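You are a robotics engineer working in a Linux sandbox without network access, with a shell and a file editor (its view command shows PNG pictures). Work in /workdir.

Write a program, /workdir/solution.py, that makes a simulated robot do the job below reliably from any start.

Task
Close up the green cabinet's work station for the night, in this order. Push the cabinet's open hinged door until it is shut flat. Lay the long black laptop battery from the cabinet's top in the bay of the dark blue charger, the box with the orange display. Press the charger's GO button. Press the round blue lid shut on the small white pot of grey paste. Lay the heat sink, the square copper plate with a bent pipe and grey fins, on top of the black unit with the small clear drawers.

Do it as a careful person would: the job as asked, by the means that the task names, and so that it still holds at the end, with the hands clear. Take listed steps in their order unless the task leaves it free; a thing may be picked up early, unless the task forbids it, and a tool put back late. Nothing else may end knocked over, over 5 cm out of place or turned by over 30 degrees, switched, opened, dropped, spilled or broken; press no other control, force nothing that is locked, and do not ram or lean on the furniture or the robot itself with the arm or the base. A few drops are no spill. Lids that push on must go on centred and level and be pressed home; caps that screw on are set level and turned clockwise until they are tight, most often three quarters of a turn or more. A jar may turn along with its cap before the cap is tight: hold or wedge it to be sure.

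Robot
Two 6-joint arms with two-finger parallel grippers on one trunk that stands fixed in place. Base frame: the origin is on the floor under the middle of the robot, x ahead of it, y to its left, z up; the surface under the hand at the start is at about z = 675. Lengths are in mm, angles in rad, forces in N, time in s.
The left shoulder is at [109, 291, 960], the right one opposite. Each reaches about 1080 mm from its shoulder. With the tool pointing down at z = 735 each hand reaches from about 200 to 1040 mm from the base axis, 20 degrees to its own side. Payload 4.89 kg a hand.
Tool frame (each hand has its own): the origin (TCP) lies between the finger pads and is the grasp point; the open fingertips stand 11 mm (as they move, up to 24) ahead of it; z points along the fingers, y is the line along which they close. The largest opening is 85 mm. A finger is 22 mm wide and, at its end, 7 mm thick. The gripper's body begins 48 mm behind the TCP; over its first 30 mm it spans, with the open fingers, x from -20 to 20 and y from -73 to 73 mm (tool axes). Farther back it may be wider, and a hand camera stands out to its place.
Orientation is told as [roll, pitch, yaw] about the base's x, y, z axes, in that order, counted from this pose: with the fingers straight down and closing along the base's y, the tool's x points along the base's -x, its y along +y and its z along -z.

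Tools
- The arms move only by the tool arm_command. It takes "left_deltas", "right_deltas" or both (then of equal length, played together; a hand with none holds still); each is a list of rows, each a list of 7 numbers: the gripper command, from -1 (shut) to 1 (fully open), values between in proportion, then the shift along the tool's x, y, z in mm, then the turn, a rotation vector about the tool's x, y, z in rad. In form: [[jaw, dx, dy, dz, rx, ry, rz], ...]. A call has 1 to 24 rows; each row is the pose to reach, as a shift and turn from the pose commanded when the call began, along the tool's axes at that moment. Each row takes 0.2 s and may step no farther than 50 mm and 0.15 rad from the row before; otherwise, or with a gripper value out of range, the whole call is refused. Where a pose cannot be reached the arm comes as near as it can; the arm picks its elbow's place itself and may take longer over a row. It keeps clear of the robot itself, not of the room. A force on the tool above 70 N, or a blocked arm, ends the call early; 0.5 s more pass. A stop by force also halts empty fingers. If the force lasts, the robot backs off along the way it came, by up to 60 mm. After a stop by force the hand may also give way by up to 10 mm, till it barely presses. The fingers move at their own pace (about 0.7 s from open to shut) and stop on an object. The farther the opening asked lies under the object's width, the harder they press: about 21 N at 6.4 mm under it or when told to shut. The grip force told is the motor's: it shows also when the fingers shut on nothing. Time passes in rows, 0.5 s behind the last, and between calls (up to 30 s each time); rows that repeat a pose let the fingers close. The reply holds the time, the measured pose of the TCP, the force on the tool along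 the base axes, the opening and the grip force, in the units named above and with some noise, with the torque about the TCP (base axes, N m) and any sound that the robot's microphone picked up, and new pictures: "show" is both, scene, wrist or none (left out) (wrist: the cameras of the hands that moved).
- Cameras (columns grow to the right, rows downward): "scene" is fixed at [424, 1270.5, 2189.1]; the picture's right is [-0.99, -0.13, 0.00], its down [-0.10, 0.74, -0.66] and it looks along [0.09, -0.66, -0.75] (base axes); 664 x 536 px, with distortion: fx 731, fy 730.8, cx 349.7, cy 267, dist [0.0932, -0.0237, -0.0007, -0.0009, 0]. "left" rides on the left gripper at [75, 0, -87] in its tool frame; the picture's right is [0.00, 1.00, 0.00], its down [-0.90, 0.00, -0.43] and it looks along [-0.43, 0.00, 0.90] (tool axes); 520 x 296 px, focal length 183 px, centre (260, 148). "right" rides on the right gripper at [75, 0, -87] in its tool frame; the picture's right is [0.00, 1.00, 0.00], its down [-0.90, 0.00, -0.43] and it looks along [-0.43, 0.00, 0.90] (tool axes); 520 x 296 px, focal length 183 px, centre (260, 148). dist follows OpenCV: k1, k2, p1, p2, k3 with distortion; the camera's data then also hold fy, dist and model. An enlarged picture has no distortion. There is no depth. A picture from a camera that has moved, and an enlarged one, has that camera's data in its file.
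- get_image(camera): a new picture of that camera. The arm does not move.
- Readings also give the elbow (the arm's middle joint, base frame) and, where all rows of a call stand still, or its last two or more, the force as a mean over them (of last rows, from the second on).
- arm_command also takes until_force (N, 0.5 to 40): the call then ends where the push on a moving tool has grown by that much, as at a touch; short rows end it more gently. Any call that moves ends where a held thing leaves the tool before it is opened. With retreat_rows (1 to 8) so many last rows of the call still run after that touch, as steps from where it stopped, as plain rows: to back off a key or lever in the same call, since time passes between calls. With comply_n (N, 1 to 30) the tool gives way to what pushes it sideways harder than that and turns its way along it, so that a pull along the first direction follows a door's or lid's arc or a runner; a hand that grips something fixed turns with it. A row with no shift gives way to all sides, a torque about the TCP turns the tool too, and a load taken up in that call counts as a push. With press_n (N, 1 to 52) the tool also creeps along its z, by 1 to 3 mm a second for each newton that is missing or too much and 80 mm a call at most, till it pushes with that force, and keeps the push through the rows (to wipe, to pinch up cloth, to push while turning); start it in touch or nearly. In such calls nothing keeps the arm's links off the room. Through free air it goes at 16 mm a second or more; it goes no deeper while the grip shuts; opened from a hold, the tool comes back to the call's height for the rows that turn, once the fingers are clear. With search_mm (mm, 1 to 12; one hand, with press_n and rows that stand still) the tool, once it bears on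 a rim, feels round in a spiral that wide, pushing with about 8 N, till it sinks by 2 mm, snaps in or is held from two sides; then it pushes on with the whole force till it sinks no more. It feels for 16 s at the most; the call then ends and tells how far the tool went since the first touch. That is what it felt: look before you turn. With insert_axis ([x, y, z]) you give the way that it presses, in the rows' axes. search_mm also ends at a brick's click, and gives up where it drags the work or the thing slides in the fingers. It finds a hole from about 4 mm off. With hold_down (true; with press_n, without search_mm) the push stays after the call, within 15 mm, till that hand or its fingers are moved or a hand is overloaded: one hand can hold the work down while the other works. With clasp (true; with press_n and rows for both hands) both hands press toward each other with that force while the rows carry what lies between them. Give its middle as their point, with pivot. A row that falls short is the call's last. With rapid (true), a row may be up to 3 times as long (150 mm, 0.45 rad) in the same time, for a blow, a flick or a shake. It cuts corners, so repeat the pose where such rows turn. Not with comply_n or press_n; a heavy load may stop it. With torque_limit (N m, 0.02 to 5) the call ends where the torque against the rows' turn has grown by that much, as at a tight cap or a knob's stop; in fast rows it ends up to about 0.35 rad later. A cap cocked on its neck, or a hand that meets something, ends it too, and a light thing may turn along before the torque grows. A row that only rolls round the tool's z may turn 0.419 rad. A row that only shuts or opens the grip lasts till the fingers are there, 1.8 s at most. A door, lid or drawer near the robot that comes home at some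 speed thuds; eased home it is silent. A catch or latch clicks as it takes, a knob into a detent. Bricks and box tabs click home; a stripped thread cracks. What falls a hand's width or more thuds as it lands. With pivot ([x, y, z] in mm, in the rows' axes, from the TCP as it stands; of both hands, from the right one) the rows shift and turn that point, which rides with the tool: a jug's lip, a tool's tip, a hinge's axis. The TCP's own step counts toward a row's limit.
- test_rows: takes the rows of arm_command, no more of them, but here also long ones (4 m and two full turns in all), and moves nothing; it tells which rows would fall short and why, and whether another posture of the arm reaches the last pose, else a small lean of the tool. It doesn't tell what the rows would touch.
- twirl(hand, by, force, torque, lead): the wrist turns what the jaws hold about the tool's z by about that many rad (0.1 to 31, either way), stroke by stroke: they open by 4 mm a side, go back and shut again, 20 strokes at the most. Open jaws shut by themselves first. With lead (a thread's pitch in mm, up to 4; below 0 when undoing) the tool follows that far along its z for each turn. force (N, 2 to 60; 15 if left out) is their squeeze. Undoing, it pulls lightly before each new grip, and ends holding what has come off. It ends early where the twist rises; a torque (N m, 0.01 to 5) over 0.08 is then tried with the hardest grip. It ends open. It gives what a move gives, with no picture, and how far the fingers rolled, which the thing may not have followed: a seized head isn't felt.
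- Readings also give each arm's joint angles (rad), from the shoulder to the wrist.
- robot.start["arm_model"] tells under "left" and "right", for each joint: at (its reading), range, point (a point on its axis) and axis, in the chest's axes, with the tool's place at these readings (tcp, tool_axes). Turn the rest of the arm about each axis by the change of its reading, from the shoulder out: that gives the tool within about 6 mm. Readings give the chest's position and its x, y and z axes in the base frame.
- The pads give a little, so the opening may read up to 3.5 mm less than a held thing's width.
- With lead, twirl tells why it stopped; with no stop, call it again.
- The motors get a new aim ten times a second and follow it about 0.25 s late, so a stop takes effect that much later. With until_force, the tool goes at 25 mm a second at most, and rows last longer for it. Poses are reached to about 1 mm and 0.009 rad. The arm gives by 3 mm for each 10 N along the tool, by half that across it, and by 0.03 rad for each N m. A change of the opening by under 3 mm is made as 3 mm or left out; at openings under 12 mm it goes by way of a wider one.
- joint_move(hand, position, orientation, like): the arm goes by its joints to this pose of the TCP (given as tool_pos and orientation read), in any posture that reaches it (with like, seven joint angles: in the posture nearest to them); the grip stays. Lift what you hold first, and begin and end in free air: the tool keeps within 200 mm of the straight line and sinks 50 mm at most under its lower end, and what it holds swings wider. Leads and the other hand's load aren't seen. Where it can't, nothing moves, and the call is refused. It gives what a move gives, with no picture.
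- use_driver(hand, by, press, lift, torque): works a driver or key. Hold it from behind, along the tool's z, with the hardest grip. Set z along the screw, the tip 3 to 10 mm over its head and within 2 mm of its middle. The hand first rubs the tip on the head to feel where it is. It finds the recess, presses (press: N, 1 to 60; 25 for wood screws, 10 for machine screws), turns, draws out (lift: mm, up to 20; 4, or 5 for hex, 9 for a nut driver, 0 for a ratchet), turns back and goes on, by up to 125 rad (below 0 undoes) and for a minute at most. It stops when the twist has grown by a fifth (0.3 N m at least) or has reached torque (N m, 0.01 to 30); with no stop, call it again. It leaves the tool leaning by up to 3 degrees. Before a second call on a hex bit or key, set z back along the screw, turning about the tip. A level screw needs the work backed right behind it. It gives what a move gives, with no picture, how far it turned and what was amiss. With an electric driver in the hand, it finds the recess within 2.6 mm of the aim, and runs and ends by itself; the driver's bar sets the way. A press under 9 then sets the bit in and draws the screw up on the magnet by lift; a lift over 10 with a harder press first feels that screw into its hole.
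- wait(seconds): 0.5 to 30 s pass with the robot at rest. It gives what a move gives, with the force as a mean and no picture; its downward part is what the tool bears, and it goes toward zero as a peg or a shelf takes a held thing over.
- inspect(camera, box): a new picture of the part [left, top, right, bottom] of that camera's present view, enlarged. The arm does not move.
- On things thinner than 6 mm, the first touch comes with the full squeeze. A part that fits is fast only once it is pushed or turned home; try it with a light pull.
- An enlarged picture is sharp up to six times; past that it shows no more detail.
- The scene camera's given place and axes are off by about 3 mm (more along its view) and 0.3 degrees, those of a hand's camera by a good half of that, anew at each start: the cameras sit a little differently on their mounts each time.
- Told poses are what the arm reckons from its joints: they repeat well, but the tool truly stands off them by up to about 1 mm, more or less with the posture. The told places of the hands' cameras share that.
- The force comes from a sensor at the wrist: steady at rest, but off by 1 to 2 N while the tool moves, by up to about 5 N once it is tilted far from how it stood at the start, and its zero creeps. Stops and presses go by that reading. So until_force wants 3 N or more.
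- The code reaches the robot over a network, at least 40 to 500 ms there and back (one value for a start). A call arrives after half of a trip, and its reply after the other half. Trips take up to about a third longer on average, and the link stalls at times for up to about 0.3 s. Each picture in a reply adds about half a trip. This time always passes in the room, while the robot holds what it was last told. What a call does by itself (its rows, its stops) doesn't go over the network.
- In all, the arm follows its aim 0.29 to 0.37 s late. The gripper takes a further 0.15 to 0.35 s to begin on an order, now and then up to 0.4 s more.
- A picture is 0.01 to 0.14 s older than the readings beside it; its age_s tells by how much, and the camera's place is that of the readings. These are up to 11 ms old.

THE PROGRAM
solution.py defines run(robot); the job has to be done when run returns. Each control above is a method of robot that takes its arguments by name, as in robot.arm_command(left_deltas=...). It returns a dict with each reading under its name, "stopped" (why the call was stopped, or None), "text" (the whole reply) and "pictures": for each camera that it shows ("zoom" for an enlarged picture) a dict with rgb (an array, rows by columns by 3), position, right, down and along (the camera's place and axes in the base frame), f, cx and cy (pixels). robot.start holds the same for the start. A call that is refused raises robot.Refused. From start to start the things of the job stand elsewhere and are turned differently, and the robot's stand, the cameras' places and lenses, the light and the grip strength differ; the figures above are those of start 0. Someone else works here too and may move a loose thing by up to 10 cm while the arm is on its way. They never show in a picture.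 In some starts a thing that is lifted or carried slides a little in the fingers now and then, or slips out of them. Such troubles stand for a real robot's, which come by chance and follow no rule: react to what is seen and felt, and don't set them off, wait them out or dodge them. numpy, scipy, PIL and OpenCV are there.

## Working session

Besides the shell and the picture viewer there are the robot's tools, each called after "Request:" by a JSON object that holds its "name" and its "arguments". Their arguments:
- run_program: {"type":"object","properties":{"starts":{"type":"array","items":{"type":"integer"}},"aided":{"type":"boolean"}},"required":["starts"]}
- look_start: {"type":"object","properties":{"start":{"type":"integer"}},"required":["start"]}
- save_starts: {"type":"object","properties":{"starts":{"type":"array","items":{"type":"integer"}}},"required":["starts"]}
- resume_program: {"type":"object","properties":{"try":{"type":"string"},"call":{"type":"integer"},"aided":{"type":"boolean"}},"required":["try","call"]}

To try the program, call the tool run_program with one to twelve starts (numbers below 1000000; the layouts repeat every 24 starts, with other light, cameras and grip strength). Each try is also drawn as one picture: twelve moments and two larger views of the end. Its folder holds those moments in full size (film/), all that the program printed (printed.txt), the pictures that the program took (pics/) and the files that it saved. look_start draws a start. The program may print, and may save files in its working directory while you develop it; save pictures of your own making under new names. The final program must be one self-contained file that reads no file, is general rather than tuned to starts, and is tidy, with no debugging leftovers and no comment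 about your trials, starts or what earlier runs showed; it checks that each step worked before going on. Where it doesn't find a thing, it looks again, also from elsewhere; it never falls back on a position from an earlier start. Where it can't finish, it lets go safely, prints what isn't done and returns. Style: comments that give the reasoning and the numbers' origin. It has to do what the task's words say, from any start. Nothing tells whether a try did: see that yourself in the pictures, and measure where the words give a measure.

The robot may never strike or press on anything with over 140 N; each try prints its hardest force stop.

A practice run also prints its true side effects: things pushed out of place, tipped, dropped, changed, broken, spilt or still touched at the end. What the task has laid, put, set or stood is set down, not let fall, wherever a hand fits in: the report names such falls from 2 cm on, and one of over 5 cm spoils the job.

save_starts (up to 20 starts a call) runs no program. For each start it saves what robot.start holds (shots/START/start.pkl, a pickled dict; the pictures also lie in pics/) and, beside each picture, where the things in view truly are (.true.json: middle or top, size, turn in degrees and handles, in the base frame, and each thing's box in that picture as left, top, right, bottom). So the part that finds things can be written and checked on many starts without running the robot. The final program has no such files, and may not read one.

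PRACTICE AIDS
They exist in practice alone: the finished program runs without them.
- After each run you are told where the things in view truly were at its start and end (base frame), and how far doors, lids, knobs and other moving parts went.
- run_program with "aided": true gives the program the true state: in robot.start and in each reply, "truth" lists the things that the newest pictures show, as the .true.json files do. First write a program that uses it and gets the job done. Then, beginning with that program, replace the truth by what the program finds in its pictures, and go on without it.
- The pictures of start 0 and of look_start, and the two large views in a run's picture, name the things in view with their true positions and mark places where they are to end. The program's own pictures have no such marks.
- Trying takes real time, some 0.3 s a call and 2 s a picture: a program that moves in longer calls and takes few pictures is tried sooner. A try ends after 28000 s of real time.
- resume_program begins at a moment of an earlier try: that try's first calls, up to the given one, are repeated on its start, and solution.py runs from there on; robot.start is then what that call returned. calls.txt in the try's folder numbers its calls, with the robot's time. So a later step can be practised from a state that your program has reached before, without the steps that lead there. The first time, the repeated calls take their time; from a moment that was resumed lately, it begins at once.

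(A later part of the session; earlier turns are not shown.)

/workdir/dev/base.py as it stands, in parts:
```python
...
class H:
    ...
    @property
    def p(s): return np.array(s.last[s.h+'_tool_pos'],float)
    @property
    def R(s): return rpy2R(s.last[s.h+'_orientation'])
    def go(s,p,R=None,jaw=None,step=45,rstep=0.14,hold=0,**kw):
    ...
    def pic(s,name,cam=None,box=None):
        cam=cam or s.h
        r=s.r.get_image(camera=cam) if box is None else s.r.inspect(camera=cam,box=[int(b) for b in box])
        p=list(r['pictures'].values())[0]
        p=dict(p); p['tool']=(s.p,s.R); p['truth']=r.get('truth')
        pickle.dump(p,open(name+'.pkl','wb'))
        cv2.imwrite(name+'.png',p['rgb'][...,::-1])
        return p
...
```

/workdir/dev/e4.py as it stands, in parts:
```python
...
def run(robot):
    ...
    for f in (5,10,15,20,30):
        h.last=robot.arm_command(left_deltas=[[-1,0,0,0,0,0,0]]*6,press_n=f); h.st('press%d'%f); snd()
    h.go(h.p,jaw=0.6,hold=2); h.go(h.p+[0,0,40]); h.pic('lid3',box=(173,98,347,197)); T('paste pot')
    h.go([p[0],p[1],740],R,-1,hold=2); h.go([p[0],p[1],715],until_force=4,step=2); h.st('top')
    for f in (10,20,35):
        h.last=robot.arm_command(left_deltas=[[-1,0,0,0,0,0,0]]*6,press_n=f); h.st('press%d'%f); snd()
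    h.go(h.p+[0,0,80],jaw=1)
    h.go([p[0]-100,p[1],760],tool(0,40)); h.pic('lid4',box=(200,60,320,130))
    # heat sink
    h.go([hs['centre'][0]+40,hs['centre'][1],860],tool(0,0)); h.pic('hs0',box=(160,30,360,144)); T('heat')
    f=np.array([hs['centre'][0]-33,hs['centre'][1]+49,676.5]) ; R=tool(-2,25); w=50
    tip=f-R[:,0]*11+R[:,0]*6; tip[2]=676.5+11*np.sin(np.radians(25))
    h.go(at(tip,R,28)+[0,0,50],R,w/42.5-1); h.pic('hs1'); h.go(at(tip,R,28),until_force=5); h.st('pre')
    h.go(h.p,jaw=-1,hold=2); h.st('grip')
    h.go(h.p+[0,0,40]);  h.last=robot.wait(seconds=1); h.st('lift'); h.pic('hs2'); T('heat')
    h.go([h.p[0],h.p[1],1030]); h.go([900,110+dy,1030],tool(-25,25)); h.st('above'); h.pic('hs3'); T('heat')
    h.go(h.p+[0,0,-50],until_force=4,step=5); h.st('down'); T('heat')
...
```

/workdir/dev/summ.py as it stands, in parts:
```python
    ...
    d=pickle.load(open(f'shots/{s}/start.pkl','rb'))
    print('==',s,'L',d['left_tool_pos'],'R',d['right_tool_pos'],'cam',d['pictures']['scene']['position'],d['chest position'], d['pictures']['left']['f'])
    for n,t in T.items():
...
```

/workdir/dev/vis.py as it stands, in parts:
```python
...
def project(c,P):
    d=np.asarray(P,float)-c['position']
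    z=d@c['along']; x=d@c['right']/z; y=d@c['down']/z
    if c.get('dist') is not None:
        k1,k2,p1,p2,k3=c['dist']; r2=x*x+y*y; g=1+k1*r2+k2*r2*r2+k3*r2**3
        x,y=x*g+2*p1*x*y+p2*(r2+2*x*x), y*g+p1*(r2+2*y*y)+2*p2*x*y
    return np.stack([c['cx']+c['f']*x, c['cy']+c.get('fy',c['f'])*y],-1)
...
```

View /workdir/dev/m.png

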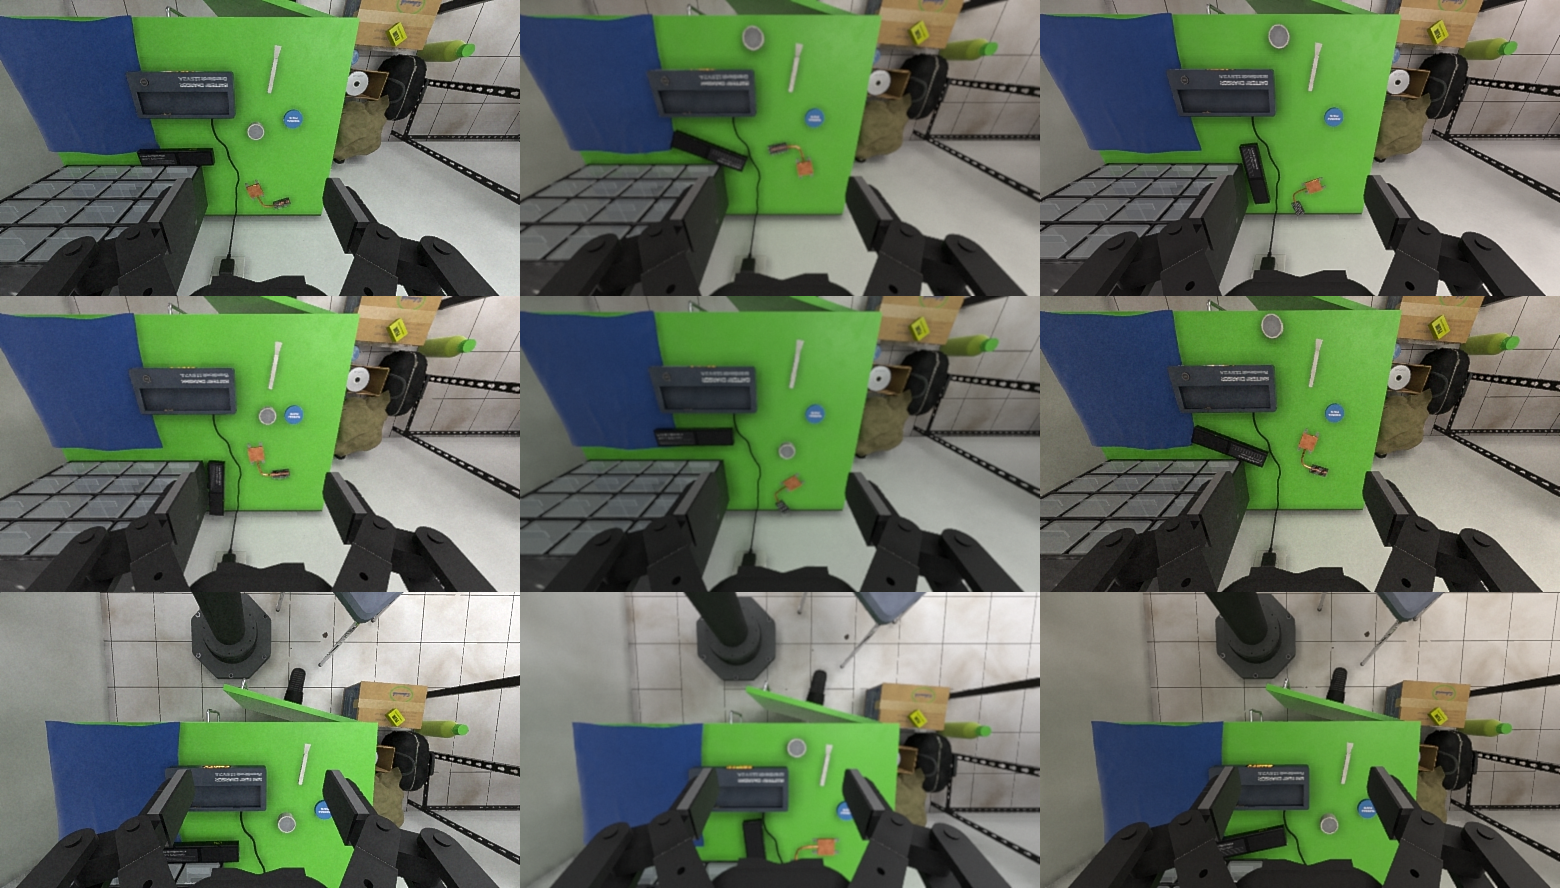

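```bash
cd /workdir; cat > dev/main.py <<'E'
"""Close up the green cabinet's work station for the night.

The right hand pushes the door shut; the left hand does the rest and carries the camera.
Things are found by their colour and shape in top views, and then measured by fitting their
outline to close pictures. Grasps and paths are chosen against a model of the arm and the room.

Lengths are in mm, forces in N. A pose is [x, y, z, roll, pitch, yaw] in the base frame. A thing's
frame has its origin in the middle of its foot. A hand's frame has its origin at the TCP, z up
toward the wrist, y along the closing line and x away from the camera.
"""
import itertools
import math

import cv2
import numpy as np
from scipy.spatial.transform import Rotation

TOP = 675.0                         # height of the cabinet's top, from the robot's data sheet
FLIP = np.diag([-1.0, 1.0, -1.0])   # turns hand axes into the robot's tool axes
OPEN = 85.0                         # largest opening
MARGIN = 3.0                        # room kept round the gripper: the cameras' error, and a little more
rad = math.radians


class Trouble(Exception):
    """A step didn't work out; it is begun again from a new look at the room."""


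# ---------------------------------------------------------------- poses

def pose(x=0.0, y=0.0, z=0.0, roll=0.0, pitch=0.0, yaw=0.0):
    return np.array([x, y, z, roll, pitch, yaw], float)


def axes(p):
    cr, cp, cy = (math.cos(a) for a in p[3:])
    sr, sp, sy = (math.sin(a) for a in p[3:])
    return np.array([[cy * cp, cy * sp * sr - sy * cr, cy * sp * cr + sy * sr],
                     [sy * cp, sy * sp * sr + cy * cr, sy * sp * cr - cy * sr],
                     [-sp, cp * sr, cp * cr]])


def pose_of(position, m):
    return pose(*position, math.atan2(m[2, 1], m[2, 2]), -math.asin(np.clip(m[2, 0], -1, 1)),
                math.atan2(m[1, 0], m[0, 0]))


def to_base(p, points):
    return np.asarray(points, float) @ axes(p).T + p[:3]


def to_local(p, points):
    return (np.asarray(points, float) - p[:3]) @ axes(p)


def compose(a, b):
    return pose_of(to_base(a, b[:3]), axes(a) @ axes(b))


def inverse(p):
    return pose_of(to_local(p, np.zeros(3)), axes(p).T)


def between(poses, step, turn=0.14):
    """The poses along straight lines through the given ones, without the first."""
    path = []
    for a, b in zip(poses, poses[1:]):
        n = math.ceil(max(np.linalg.norm((b - a)[:3]) / step, np.abs(b - a)[3:].sum() / turn))
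        path += [a + (b - a) * k / n for k in range(1, n + 1)]
    return path or [poses[-1]]


# ---------------------------------------------------------------- the things
# Sizes were measured in enlarged pictures and by touch.

def box(length, width, height, x=0.0, y=0.0, z=0.0):
    corners = np.array([(1, 1), (-1, 1), (-1, -1), (1, -1)]) * (length / 2, width / 2) + (x, y)
    return np.array([(*c, h) for h in (z, z + height) for c in corners])


def cylinder(radius, height):
    turns = np.linspace(0, 2 * math.pi, 40, endpoint=False)
    return np.array([(radius * math.cos(a), radius * math.sin(a), h) for h in (0, height) for a in turns])


def surface(part):
    """Points on the edges of a box or cylinder, close enough to stand for it in clearance tests."""
    foot, top = np.split(part, 2)
    rim = np.vstack([np.linspace(a, b, math.ceil(np.linalg.norm(b - a) / 10), endpoint=False)
                     for a, b in zip(foot, np.roll(foot, 1, axis=0))])
    return np.vstack([rim, rim + (top[0] - foot[0])])


class Thing:
    """A thing's shape and looks.

    parts:   the convex bodies that make its outline
    patches: (colour, body, weight) as seen from above; `around` is the same for a band round them
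    turns:   the yaws to search, in degrees
    edges:   mixes of red, green and blue that rise from the thing to what lies behind it
    slack:   how far its height, roll and pitch may be from those of lying flat
    """

    def __init__(self, name, parts, patches, around, turns, edges, slack=(0.5, 0.003, 0.003), least=0.4):
        self.name, self.parts, self.patches, self.around = name, parts, patches, around
        self.turns, self.edges, self.slack, self.least = turns, np.array(edges, np.float32), slack, least
        self.corners = np.vstack(parts)
        self.points = np.vstack([surface(part) for part in parts])
        self.height = self.corners[:, 2].max()
        self.middle = (self.corners.min(0) + self.corners.max(0)) / 2
        self.radius = np.linalg.norm((self.corners - self.middle)[:, :2], axis=1).max()


GREENER, BLUER, BRIGHTER = (-0.5, 1, -0.5), (-0.7, -0.3, 1), (0.5, 0.5, 0.5)

# The cabinet is modelled by its top alone, x to the wall; the doors lie flush with its front edge.
DEPTH, WIDTH = 575.0, 800.0
CABINET = Thing("cabinet", [box(DEPTH, WIDTH, 0)], [("green", box(DEPTH, WIDTH, 0), 1)], ("green", -1, 50),
                range(-12, 13, 3), [(0.5, -1, 0.5)], least=0.25)
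DOOR_WIDTH, DOOR_TOP, HINGE_IN = 378.0, TOP - 25, 23.0

# The drawers face -x; their clear handles stand out 21 mm, from 40 mm above the foot on.
UNIT = Thing("drawer unit", [box(150, 390, 300)], [("plain", box(150, 390, 0), 1)], ("green", 2, 20),
             range(-12, 13, 3), [GREENER, BRIGHTER], least=0.7)
HANDLES = box(22, 360, 255, x=-86, z=38)

# The white lettering tells the charger's front, -x, from its back.
CHARGER = Thing("charger", [box(108, 240, 30)],
                [("plain", box(108, 240, 30), 1), ("pale", box(22, 108, 30, x=-31, y=53), 0.3)],
                ("plain", -1, 14), range(0, 360, 5), [GREENER, BLUER], slack=(1, 0.005, 0.005))
BAY = pose(16.5, 0, 18, yaw=rad(-90))       # the battery's pose on the bay's floor
BAY_DEPTH = 12.0
BUTTON = np.array([-32.5, -80, 34])

# The battery may rest with an end or a side on the cord or the cloth.
BATTERY_WIDTH = 50.0
BATTERY = Thing("battery", [box(208, BATTERY_WIDTH, 19)], [("black", box(208, BATTERY_WIDTH, 19), 1)],
                ("black", -1, 12), range(0, 180, 4), [BRIGHTER], slack=(3, 0.1, 0.03))

POT = Thing("pot", [cylinder(22, 20)], [("pale", cylinder(22, 20), 1)], ("pale", -1, 12), [0], [GREENER])
LID_WIDTH = 48.6
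LID = Thing("lid", [cylinder(LID_WIDTH / 2, 10)], [("sky", cylinder(LID_WIDTH / 2, 10), 1)],
            ("sky", -1, 12), [0], [(0, 1, -1)])
LID_SHUT = 23.0                             # height of the shut pot

# The heat sink's frame is in its plate; the pipe leaves along x and bends left into the fins.
PLATE, FINS = box(44, 44, 5), box(28, 53, 12, x=79, y=65)
SINK = Thing("heat sink", [PLATE, FINS],
             [("copper", PLATE, 0.6), ("copper", box(44, 5, 5, x=44), 0.15), ("plain", FINS, 0.3)],
             ("plain", -0.4, 10), range(0, 360, 5), [GREENER], slack=(1.5, 0.02, 0.02))


# ---------------------------------------------------------------- the gripper and the arm

def tip(width):
    """How far the fingertips stand ahead of the TCP: they swing on 57 mm links. Fits touches to 0.5 mm."""
    return 24.2 - 57.15 + math.sqrt(57.15 ** 2 - (width / 2 - 5) ** 2)


def finger(width):
    """Cross-sections (z, half thickness, inner y, outer y) of one finger, measured from the side."""
    end, inner, spread = -tip(width), width / 2, width / OPEN
    knuckle = 62 + 13 * spread
    return np.array([(end, 11, inner, inner + 7), (end + 6, 11, inner, inner + 13),
                     (end + 38, 11, inner, inner + 13), (end + 42, 14, inner, inner + 31),
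                     (62 + 20 * spread, 20, 0, knuckle), (100, 20, 0, knuckle)])


PALM = box(40, 50, 50, z=48)
MOUNTS = np.vstack([surface(box(34, 28, 34, x=-81, z=82)), surface(box(26, 36, 40, x=42, z=82))])


def gripper_points(width):
    sections = finger(width)
    heights = np.union1d(sections[:, 0], np.arange(sections[0, 0], 100, 8))
    half, inner, outer = (np.interp(heights, sections[:, 0], sections[:, k]) for k in (1, 2, 3))
    return np.vstack([MOUNTS] + [np.stack([sx * half, sy * y, heights], 1) for sx in (-1, 0, 1)
                                 for sy in (-1, 1) for y in (inner, (inner + outer) / 2, outer)])


def gripper_parts(width):
    """The convex bodies of the gripper that its own camera sees."""
    rings = [np.array([(sx * half, y, z) for sx in (-1, 1) for y in (inner, outer)])
             for z, half, inner, outer in finger(width)]
    return [PALM] + [np.vstack(pair) * (1, side, 1) for pair in zip(rings, rings[1:]) for side in (-1, 1)]


def pinch(at, heading, lean, width):
    """The hand pose whose fingertips, at this opening, end over `at` with their lowest corner at its height.

    A positive lean takes the wrist toward the camera's side.
    """
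    p = pose(pitch=-lean, yaw=heading)
    p[:3] = np.add(at, (0, 0, 11 * abs(math.sin(lean)))) + axes(p)[:, 2] * tip(width)
    return p


def backed(p, distance):
    """The pose drawn back along the fingers."""
    return compose(p, pose(z=distance))


class Hand:
    """One arm: its readings, its moves and its reach."""

    def __init__(self, robot, side):
        self.robot, self.side, self.reply = robot, side, robot.start
        self.opening = OPEN
        self.load = None            # the thing held, and its pose in the hand's frame
        model = robot.start["arm_model"][side]
        point, sideways = np.array(model["point"]), np.array(model["axis"][1])
        self.shoulder = point[0] + robot.start["chest position"]
        self.upper, self.fore = (np.linalg.norm(np.cross(point[b] - point[a], sideways))
                                 for a, b in ((1, 3), (3, 4)))
        self.fore_aside, self.wrist_aside = ((point[k] - point[0]) @ sideways for k in (4, 5))
        self.wrist = (point[6] - point[5]) @ model["axis"][5]
        self.wrist, self.tool = abs(self.wrist), abs((model["tcp"] - point[5]) @ model["tool_axes"][2])
        camera = robot.start["pictures"][side]
        self.eye = to_local(self.pose, camera["position"])
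        self.eye_axes = np.array([camera[k] for k in ("right", "down", "along")]) @ axes(self.pose)
        self.lens = {k: camera[k] for k in ("f", "cx", "cy")}
        self.frame = np.array(camera["rgb"].shape[1::-1])

    @property
    def pose(self):
        return pose(*self.reply[self.side + "_tool_pos"], *self.reply[self.side + "_orientation"])

    @property
    def width(self):
        return self.reply[self.side + "_width"]

    def heard(self, sound):
        return any(line.startswith("heard") and sound in line for line in self.reply["text"].splitlines())

    def links(self, p):
        """Balls (centres, radii) that cover wrist and forearm at this pose; None if it is out of reach."""
        m = axes(p)
        up = m[:, 2]
        wrist = p[:3] + self.tool * up
        out = wrist - self.shoulder
        heading = math.atan2(out[1], out[0]) - math.asin(np.clip(self.wrist_aside / math.hypot(*out[:2]), -1, 1))
        ahead = np.array([math.cos(heading), math.sin(heading), 0])
        aside = np.array([-ahead[1], ahead[0], 0])
        link = np.cross(aside, up)
        link /= np.linalg.norm(link)
        inner = wrist - self.wrist * link
        far, high = (inner - self.shoulder) @ ahead, inner[2] - self.shoulder[2]
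        span = math.hypot(far, high)
        twist = math.atan2(np.cross(link, m[:, 0]) @ up, link @ m[:, 0])
        # Folded tighter than this the arm meets its own base; the last joint ends at 3.05 rad.
        if not 230 < span < self.upper + self.fore - 6 or abs(twist) > 2.9:
            return None
        rise = math.atan2(high, far) + math.acos((span ** 2 + self.upper ** 2 - self.fore ** 2) / (2 * span * self.upper))
        elbow = self.shoulder + self.fore_aside * aside + self.upper * (math.cos(rise) * ahead + (0, 0, math.sin(rise)))
        fore_end = inner + (self.fore_aside - self.wrist_aside) * aside
        chain = ((p[:3] + 135 * up, wrist + 20 * up, 41), (wrist, inner, 45), (inner, fore_end, 58), (fore_end, elbow, 55))
        return (np.vstack([np.linspace(a, b, 8) for a, b, _ in chain]), np.repeat([r for _, _, r in chain], 8))

    def send(self, poses, **options):
        """One call that leads through these poses. Tells whether it ended at a touch that was asked for."""
        start = self.pose
        tool = axes(start) @ FLIP
        rows = [[2 * self.opening / OPEN - 1, *((p[:3] - start[:3]) @ tool),
                 *Rotation.from_matrix(tool.T @ axes(p) @ FLIP).as_rotvec()] for p in poses]
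        self.reply = self.robot.arm_command(**{self.side + "_deltas": np.array(rows).tolist()}, **options)
        stopped = self.reply["stopped"]
        if self.load and self.width < 3:
            lost, self.load = self.load[0], None
            raise Trouble(f"the {lost.name} slipped out of the fingers")
        if stopped and "as was asked" not in stopped:
            raise Trouble(stopped)
        return bool(stopped)

    def move(self, *goals, step=None, **options):
        """Straight lines through the goals, slower with a load. Tells whether a touch ended it."""
        step = step or (25 if self.load else 45)
        path = between([self.pose, *goals], step)
        for k in range(0, len(path), 24):
            if self.send(path[k:k + 24], **options):
                return True
        return False

    def feel(self, goal, force):
        """Go slowly toward the goal till the tool touches with this force. Tells whether it did."""
        return self.move(goal, step=4, until_force=force)

    def settle(self, goal):
        """Reach a pose more exactly than the 1 mm and 0.009 rad of a single move."""
        for _ in range(5):
            self.move(goal)
            miss = np.abs(self.pose - goal)
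            if miss[:2].max() < 0.35 and miss[5] < 0.0025:
                return

    def press(self, force, poses=()):
        """Bear straight down with this force for a second, and on through the given poses."""
        down = np.array([0, 0, -1.0]) @ axes(self.pose) @ FLIP
        self.send([self.pose] * 6 + list(poses), press_n=force, insert_axis=down.tolist())

    def grip(self, opening):
        self.opening = opening
        self.send([self.pose] * 3)

    def look(self, points=None):
        """A picture from the hand's camera, enlarged to the given points if there are any."""
        if points is None:
            data = self.robot.get_image(camera=self.side)["pictures"][self.side]
        else:
            seen = (to_local(self.pose, points) - self.eye) @ self.eye_axes.T
            pixels = self.lens["f"] * seen[:, :2] / seen[:, 2:] + (self.lens["cx"], self.lens["cy"])
            low, high = np.clip([pixels.min(0) - 12, pixels.max(0) + 12], 0, self.frame)
            # The box keeps the frame's shape, and the picture is sharp up to six times.
            size = self.frame * np.clip(((high - low) / self.frame).max(), 0.25, 1)
            low = np.clip((low + high - size) / 2, 0, self.frame - size)
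            data = self.robot.inspect(camera=self.side, box=[int(v) for v in (*low, *(low + size))])["pictures"]["zoom"]
        return Picture(data).without(self.pose, gripper_parts(self.width))


# ---------------------------------------------------------------- vision

def ramp(value, low, high):
    return np.clip((value - low) / (high - low), 0, 1)


def colours(rgb):
    """Soft maps of the colours that tell the things apart. Brightness is counted from the cabinet's green."""
    r, g, b = cv2.split(rgb)
    green = ramp((g - np.maximum(r, b)) / (g + 15), 0.12, 0.28)
    gain = 160 / np.percentile(g[green > 0.9], 60) if (green > 0.9).mean() > 0.03 else 1.0
    blue = ramp((b - r) / (b + 15), 0.3, 0.45)
    copper = ramp((r - g) / (r + 15), 0.1, 0.25)
    plain = (1 - green) * (1 - blue)
    return {"green": green, "copper": copper, "plain": plain,
            "sky": blue * ramp(g * gain, 75, 95),
            "black": plain * (1 - ramp((r + g + b) / 3 * gain, 42, 62)),
            "pale": plain * (1 - copper) * ramp(g * gain, 75, 105)}


class Picture:
    """A picture with its camera, and the pixels of it that aren't taken by known things."""

    def __init__(self, data):
        self.data = data
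        self.rgb = cv2.GaussianBlur(data["rgb"].astype(np.float32), (0, 0), 0.8)
        self.colour = colours(self.rgb)
        self.free = np.ones(self.rgb.shape[:2], np.uint8)

    def depth(self, points):
        return (points - self.data["position"]) @ self.data["along"]

    def project(self, points):
        c = self.data
        depth = np.maximum(self.depth(points), 5)
        x, y = ((points - c["position"]) @ c[k] / depth for k in ("right", "down"))
        if c.get("dist") is not None:
            k1, k2, p1, p2, k3 = c["dist"]
            r2 = np.minimum(x * x + y * y, 1)
            bend = 1 + k1 * r2 + k2 * r2 ** 2 + k3 * r2 ** 3
            x, y = x * bend + 2 * p1 * x * y + p2 * (r2 + 2 * x * x), y * bend + p1 * (r2 + 2 * y * y) + 2 * p2 * x * y
        # Pixel centres lie at halves in the camera's data and at whole numbers in the array.
        return np.stack([c["cx"] + c["f"] * x, c["cy"] + c.get("fy", c["f"]) * y], -1) - 0.5

    def without(self, p, parts):
        """The same picture with these bodies blanked out, and 2.5 mm round them for the camera's error."""
        other = object.__new__(Picture)
        other.__dict__.update(self.__dict__, free=self.free.copy())
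        for part in parts:
            points = to_base(p, part)
            hull = cv2.convexHull(np.clip(self.project(points), -2e4, 2e4).astype(np.int32))
            rim = 2 + 2.5 * self.data["f"] / max(self.depth(points).mean(), 90)
            cv2.fillConvexPoly(other.free, hull, 0)
            cv2.polylines(other.free, [hull], True, 0, int(2 * rim))
        return other

    def read(self, image, pixels):
        pixels = np.clip(pixels, -1e4, 1e4).astype(np.float32)
        return cv2.remap(image, pixels[..., 0], pixels[..., 1], cv2.INTER_LINEAR)

    def shows(self, pixels):
        return self.read(self.free.astype(np.float32), pixels) > 0.99

    def share(self, colour, points):
        """How much of a colour there is at each of a grid of points; NaN where they can't be seen."""
        pixels = self.project(points)
        return np.where(self.shows(pixels), self.read(self.colour[colour], pixels), np.nan)


def search(thing, pictures, frame, extent, foot=TOP, cell=2.5, merge=np.mean):
    """Where the thing's colours match best in a top view of a rectangle. Gives the pose, or None."""
    xs, ys = (np.arange(-e / 2, e / 2 + cell, cell) for e in extent)
    grid = to_base(frame, np.stack([*np.meshgrid(xs, ys, indexing="ij"), np.zeros((len(xs), len(ys)))], -1))
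    grid[..., 2] = foot + thing.patches[0][1][:, 2].max()
    views = {colour: merge(np.ma.masked_invalid([p.share(colour, grid) for p in pictures]), 0).filled(0).astype(np.float32)
             for colour in {patch[0] for patch in thing.patches} | {thing.around[0]}}
    band = round(thing.around[2] / cell)
    half = math.ceil(np.linalg.norm(thing.corners[:, :2], axis=1).max() / cell) + band + 2
    disc = cv2.getStructuringElement(cv2.MORPH_ELLIPSE, (2 * band + 1,) * 2)
    best, found = thing.least, None
    for turn in thing.turns:
        kernels = {colour: np.zeros((2 * half + 1,) * 2, np.float32) for colour in views}
        body = np.zeros((2 * half + 1,) * 2, np.uint8)
        for colour, part, weight in thing.patches:
            outline = to_base(pose(yaw=rad(turn)), part)[:, 1::-1] / cell + half
            patch = cv2.fillConvexPoly(np.zeros_like(body), cv2.convexHull((outline * 16).astype(np.int32)), 1, shift=4)
            kernels[colour] += weight * patch / patch.sum()
            body |= patch
        ring = cv2.dilate(body, disc) - body
        kernels[thing.around[0]] += thing.around[1] * ring / ring.sum()
        score = sum(cv2.filter2D(views[c], -1, kernels[c], borderType=cv2.BORDER_CONSTANT) for c in views)
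        at = np.unravel_index(score.argmax(), score.shape)
        if score[at] > best:
            best, found = score[at], pose(*grid[at][:2], foot, yaw=frame[5] + rad(turn))
    return found


def outline_edges(thing, p, picture, reach):
    """Points of the thing's outline in view, and the edges that the picture has within `reach` mm of them.

    Gives the points (thing's frame), their outward normals, the edges' pixels, the edges' strength
    and the mm that a pixel spans there.
    """
    points, normals = [], []
    for part in thing.parts:
        pixels = picture.project(to_base(p, part))
        hull = cv2.convexHull(pixels.astype(np.float32), returnPoints=False)[:, 0]
        for a, b in zip(hull, np.roll(hull, -1)):
            side = pixels[b] - pixels[a]
            length = np.linalg.norm(side)
            n = int(np.clip(length / 4, 1, 100))
            if length > 1:
                points.append(part[a] + np.outer((np.arange(n) + 0.5) / n, part[b] - part[a]))
                normals.append(np.tile((side[1] / length, -side[0] / length), (n, 1)))
    points, normals = np.vstack(points), np.vstack(normals)
    placed = to_base(p, points)
    pixels, scale = picture.project(placed), np.maximum(picture.depth(placed), 5) / picture.data["f"]
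    span = np.clip(reach / scale, 2, 40)
    offsets = np.arange(-math.ceil(span.max()) - 2, math.ceil(span.max()) + 2.1, 0.5)
    lines = pixels[:, None] + offsets[:, None] * normals[:, None]
    shown = picture.shows(lines)
    profile = picture.read(picture.rgb, lines) @ thing.edges.T
    rise = (profile[:, 6:] - profile[:, :-6]).max(2) * (shown[:, 6:] & shown[:, :-6])
    offsets = offsets[3:-3]
    nearness = np.clip(1 - 0.5 * (offsets / span[:, None]) ** 2, 0, 1) * (np.abs(offsets) <= span[:, None])
    peak = np.clip((rise * nearness).argmax(1), 2, len(offsets) - 3)
    before, at, after = (rise[np.arange(len(peak)), peak + k] for k in (-2, 0, 2))
    found = offsets[peak] + np.clip(0.5 * (after - before) / np.maximum(2 * at - before - after, 1e-3), -1, 1)
    middle = shown.shape[1] // 2
    visible = shown[:, middle - 4:middle + 5].all(1)
    return [v[visible] for v in (points, normals, pixels + found[:, None] * normals, at, scale)]


def fit(thing, pictures, guess, reach=10.0, slack=None):
    """The pose at which the thing's outline lies on the pictures' edges; None if they don't bear it out."""
    turn = 0.1 if len(thing.turns) > 1 else 1e-4
    prior = 1 / np.array([reach, reach, *(slack or thing.slack), turn]) ** 2
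    p = guess.copy()
    for shrink in (1, 1, 0.6, 0.4, 0.3, 0.2, 0.2):
        matches = [(picture, *outline_edges(thing, p, picture, max(reach * shrink, 1.5))) for picture in pictures]

        def misses(q):
            return np.concatenate([((picture.project(to_base(q, points)) - edges) * normals).sum(1) * scale
                                   for picture, points, normals, edges, _, scale in matches])

        strength, scale = (np.concatenate([m[k] for m in matches]) for k in (4, 5))
        if len(scale) < 20:
            return None
        noise = np.maximum(0.5, 0.8 * scale)
        nudges = np.diag([0.1] * 3 + [1e-3] * 3)
        slopes = np.stack([(misses(p + n) - misses(p)) / n.sum() for n in nudges], 1)
        for _ in range(4):
            miss = misses(p)
            # Faint edges count less, and those far from the outline hardly at all.
            weight = ramp(strength, 6, 20) / (1 + (miss / np.maximum(noise, reach * shrink / 3)) ** 2) ** 2
            # Neighbouring points share their errors, so four of them count as one.
            weight = weight / (4 * noise ** 2)
            information = slopes.T @ (slopes * weight[:, None]) + np.diag(prior)
            p = p - np.linalg.solve(information, slopes.T @ (weight * miss) + prior * (p - guess))
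    agree = np.mean((np.abs(misses(p)) < 2 * noise) & (strength > 10))
    doubt = np.sqrt(np.diag(np.linalg.inv(information))[:2]).max()
    return p if agree > 0.5 and doubt < 2.5 else None


def door_angle(picture, cabinet):
    """How far the door stands open, from the outer edge of its top, green against the floor."""
    for degrees in np.arange(110, 0.9, -0.5):
        door = door_pose(cabinet, rad(degrees))
        lines = [[(x, -y, 0) for y in np.arange(180, DOOR_WIDTH - 10, 10)] for x in (5, -5)]
        inside, outside = picture.share("green", to_base(door, lines))
        if np.nan_to_num(inside - outside).mean() > 0.7:
            return rad(degrees)
    return 0.0


def door_pose(cabinet, angle):
    """The door's frame: at the top of its hinge, the leaf along -y, its outer face toward -x."""
    return compose(cabinet, pose(-DEPTH / 2, WIDTH / 2 - HINGE_IN, DOOR_TOP - TOP, yaw=-angle))
E
cat > dev/t1.py <<'E'
import sys,glob,time; sys.path.insert(0,'dev')
import main as M, numpy as np, pickle, cv2
from main import *
L=lambda f: pickle.load(open(f,'rb'))
np.set_printoptions(precision=1,suppress=True,linewidth=200)
def P(f):
    d=L(f); p,R=d['tool']; return Picture(d).without(pose_of(p,R@FLIP),gripper_parts(85))
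def show(p): return None if p is None else np.r_[p[:3],np.degrees(p[3:])]
for D in sorted(glob.glob('runs/008*')):
    st=L(D+'/start.pkl'); dy=[t for t in st['truth'] if 'bay' in t['name']][0]['top'][1]-150
    pics=[Picture(st['pictures'][s]).without(pose(*st[s+'_tool_pos'],*st[s+'_orientation']),gripper_parts(85)) for s in('left','right')]+[Picture(st['pictures']['scene'])]
    t=time.time()
    c=search(CABINET,pics,pose(750,0,TOP),(1200,1800),cell=8,merge=np.min)
    s,d=P(D+'/survey.pkl'),P(D+'/door.pkl')
    c2=fit(CABINET,[s,d],c,40)
    print(D,'cab',show(c-pose(0,dy)),show(c2-pose(0,dy)) if c2 is not None else None,'door',np.degrees(door_angle(d,c2)) if c2 is not None else None)
    if c2 is None: c2=pose(762.5,150+dy,675)
    u=search(UNIT,[s],c2,(DEPTH,WIDTH),cell=4); u2=fit(UNIT,[s],u,15) if u is not None else None
    print('  unit',show(u),show(u2),-40+dy)
    s2=s.without(pose(920,-40+dy,675),UNIT.parts+[HANDLES])
    tr={t['name']:t for t in L(D+'/survey.pkl')['truth']+st['truth']}
    for th,n in((CHARGER,'battery charger'),(BATTERY,'high-capacity spare battery'),(POT,'thermal paste pot'),(LID,'paste pot lid'),(SINK,'copper heat sink')):
        a=search(th,[s2],c2,(DEPTH,WIDTH)); b=fit(th,[s2],a) if a is not None else None
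        T=tr[n]
        e=lambda p: None if p is None else np.r_[to_base(p,th.middle)-T['centre'],np.degrees(p[3:])]
        print('  ',th.name,e(a),e(b),T['yaw'])
    print('  t',round(time.time()-t,1))
E
python3 dev/t1.py
```

```text
Traceback (most recent call last):
  File "/workdir/dev/t1.py", line 13, in <module>
    c=search(CABINET,pics,pose(750,0,TOP),(1200,1800),cell=8,merge=np.min)
  File "/workdir/dev/main.py", line 408, in search
    kernels[thing.around[0]] += thing.around[1] * ring / ring.sum()
                                ~~~~~~~~~~~~~~~~^~~~~~
OverflowError: Python integer -1 out of bounds for uint8
```

```bash
cd /workdir; sed -i 's|thing.around\[1\] \* ring / ring.sum()|ring / ring.sum() * thing.around[1]|; s|weight \* patch / patch.sum()|patch / patch.sum() * weight|' dev/main.py; python3 dev/t1.py
```

```text
runs/008_start1 cab [758. 144. 675.   0.   0.   0.] [766.  145.3 674.9  -0.1  -0.1  -0.2] door 16.0
  unit [671.  153.7 675.    0.    0.  -12.2] None -140.0
   charger [ 3.1 -1.7  0.   0.   0.  -0.2] [ 3.3 -3.7 -0.1  0.  -0.  -0.1] -90.0
   battery [-10.2  -4.3  -1.5   0.    0.   83.8] None 91.0
   pot [ 3.2 -1.6  0.   0.   0.  -0.2] [ 4.5 -2.5  0.   0.  -0.  -0.2] -101.0
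   lid [ 2.1 -2.   0.   0.   0.  -0.2] [ 4.1 -1.8  0.  -0.   0.  -0.2] -90.0
   heat sink [10.8 -0.6  1.   0.   0.  19.8] None 21.0
  t 1.5
runs/008_start10 cab [758. 152. 675.   0.   0.   0.] [762.2 147.2 674.9   0.    0.   -0.3] door 15.5
  unit [639.2 159.7 675.    0.    0.   -6.3] None -140.0
   charger [-3.3  0.3  0.   0.   0.  -0.3] [-1.6 -1.7 -0.2  0.   0.  -0.2] -90.0
   battery [-2.6  1.2  0.5  0.   0.   3.7] None 6.0
   pot [ 0.3 -0.2  0.   0.   0.  -0.3] [-1.5 -0.6  0.   0.  -0.  -0.3] 60.0
   lid [-1.6 -0.   0.   0.   0.  -0.3] [ 0.1 -0.4  0.  -0.   0.  -0.3] -90.0
   heat sink [ -0.1  -8.7   1.    0.    0.  289.7] [  2.3  -7.7   1.   -0.   -0.  290.9] -68.0
  t 1.5
runs/008_start12 cab [742. 158. 675.   0.   0.  -3.] [767.4 145.5 674.8  -0.   -0.1  -0. ] door 16.0
  unit [647.9 211.5 675.    0.    0.   -6. ] None -90.0
   charger [ 1.9  0.5  0.   0.   0.  -0. ] [ 2.9  0.4 -0.3  0.  -0.   0.2] -90.0
   battery [  0.9  -0.5   0.5   0.    0.  176. ] None -5.0
   pot [-0.1 -2.   0.   0.   0.  -0. ] [ 3.  -1.1  0.   0.   0.  -0. ] -90.0
   lid [ 2.4 -2.   0.   0.   0.  -0. ] [ 2.6 -1.3 -0.  -0.   0.  -0. ] -90.0
   heat sink [ 7.8 -2.3  1.   0.   0.   5. ] None 8.0
  t 1.6
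runs/008_start15 cab [742. 164. 675.   0.   0.  -3.] [763.8 150.7 674.9   0.   -0.1  -0.1] door 15.5
  unit [640.5 266.8 675.    0.    0.   -6.1] None -40.0
   charger [-1.7  3.3  0.   0.   0.  -0.1] [-0.   1.9 -0.3  0.  -0.  -0.3] -90.0
   battery [-1.7  2.2 -2.5  0.   0.  91.9] [ 1.5 -0.8 -2.5  0.2  0.2 91. ] 90.0
   pot [-3.4  2.6  0.   0.   0.  -0.1] [ 1.3  2.3  0.   0.   0.  -0.1] 111.0
   lid [-0.9  0.7  0.   0.   0.  -0.1] [ 0.7  2.7  0.  -0.  -0.  -0.1] -90.0
   heat sink [  6.9  -5.2   1.    0.    0.  304.9] None -56.0
  t 1.5
runs/008_start17 cab [758. 156. 675.   0.   0.   0.] [763.7 148.9 674.8  -0.   -0.1   0.1] door 16.0
  unit [620.  248.7 675.    0.    0.   12.1] None -40.0
   charger [-1.8  1.2  0.   0.   0.   0.1] [-0.3  1.5 -0.3  0.  -0.   0.2] -90.0
   battery [ -1.8   1.9  -2.5   0.    0.  100.1] [  1.2   1.   -2.8  -0.2   0.  102.1] 101.0
   pot [-3.6  2.8  0.   0.   0.   0.1] [-0.4  1.5  0.   0.   0.   0.1] -140.0
   lid [-1.8  1.3  0.   0.   0.   0.1] [-0.9  1.3  0.  -0.   0.   0.1] -90.0
   heat sink [ -7.3  -1.7   1.    0.    0.  215.1] None -146.0
  t 1.5
runs/008_start19 cab [766. 166. 675.   0.   0.   3.] [764.9 150.5 674.9   0.    0.    0.2] door 15.5
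  unit [641.1 212.2 675.    0.    0.   -5.8] None -90.0
   charger [0.4 0.2 0.  0.  0.  0.2] [ 1.2  0.4 -0.3  0.  -0.   0.6] -90.0
   battery [-4.6  0.1  0.5  0.   0.  64.2] [ 1.8  1.5  0.3  1.8 -0.  66.1] -114.0
   pot [1.5 1.3 0.  0.  0.  0.2] [0.2 0.2 0.  0.  0.  0.2] -44.0
   lid [-0.9  0.4  0.   0.   0.   0.2] [ 0.8  2.1  0.  -0.   0.   0.2] -90.0
   heat sink [  6.5  -2.3   1.    0.    0.  340.2] [  8.1  -1.7   1.   -0.   -0.  339.7] -19.0
  t 1.5
runs/008_start2 cab [758. 154. 675.   0.   0.   0.] [763.2 150.2 675.   -0.   -0.   -0.1] door 15.5
  unit [643.9 312.4 675.    0.    0.   -6.1] None 10.0
   charger [-1.3  0.5  0.   0.   0.  -0.1] [ 0.2  0.1 -0.1  0.   0.   0.1] -90.0
   battery [-3.9 -0.4  0.5  0.   0.  67.9] [ 1.7  0.1  0.4  1.1 -0.2 66.1] -114.0
   pot [-0.1  1.2  0.   0.   0.  -0.1] [-0.7  1.6  0.   0.  -0.  -0.1] -140.0
   lid [-1.2  0.3  0.   0.   0.  -0.1] [ 1.1  2.3  0.  -0.   0.  -0.1] -90.0
   heat sink [ -4.3   1.6   1.    0.    0.  189.9] None -168.0
  t 1.5
runs/008_start7 cab [766. 156. 675.   0.   0.   0.] [768.6 148.5 674.8  -0.   -0.1  -0.1] door 15.5
  unit [653.3 264.6 675.    0.    0.   -6.1] None -40.0
   charger [ 3.1  3.6  0.   0.   0.  -0.1] [ 4.7  2.7 -0.3  0.  -0.  -0. ] -90.0
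   battery [0.7 1.9 0.5 0.  0.  3.9] [ 4.3  1.   0.3 -0.1  0.3  4.8] -174.0
   pot [ 5.3  1.3  0.   0.   0.  -0.1] [ 5.   1.4  0.   0.  -0.  -0.1] -101.0
   lid [ 4.   1.1  0.   0.   0.  -0.1] [ 5.2  1.2  0.  -0.   0.  -0.1] -90.0
   heat sink [  1.9  -6.    1.    0.    0.  264.9] [  2.5  -5.4   0.9  -0.    0.  267.2] -90.0
  t 1.5
```

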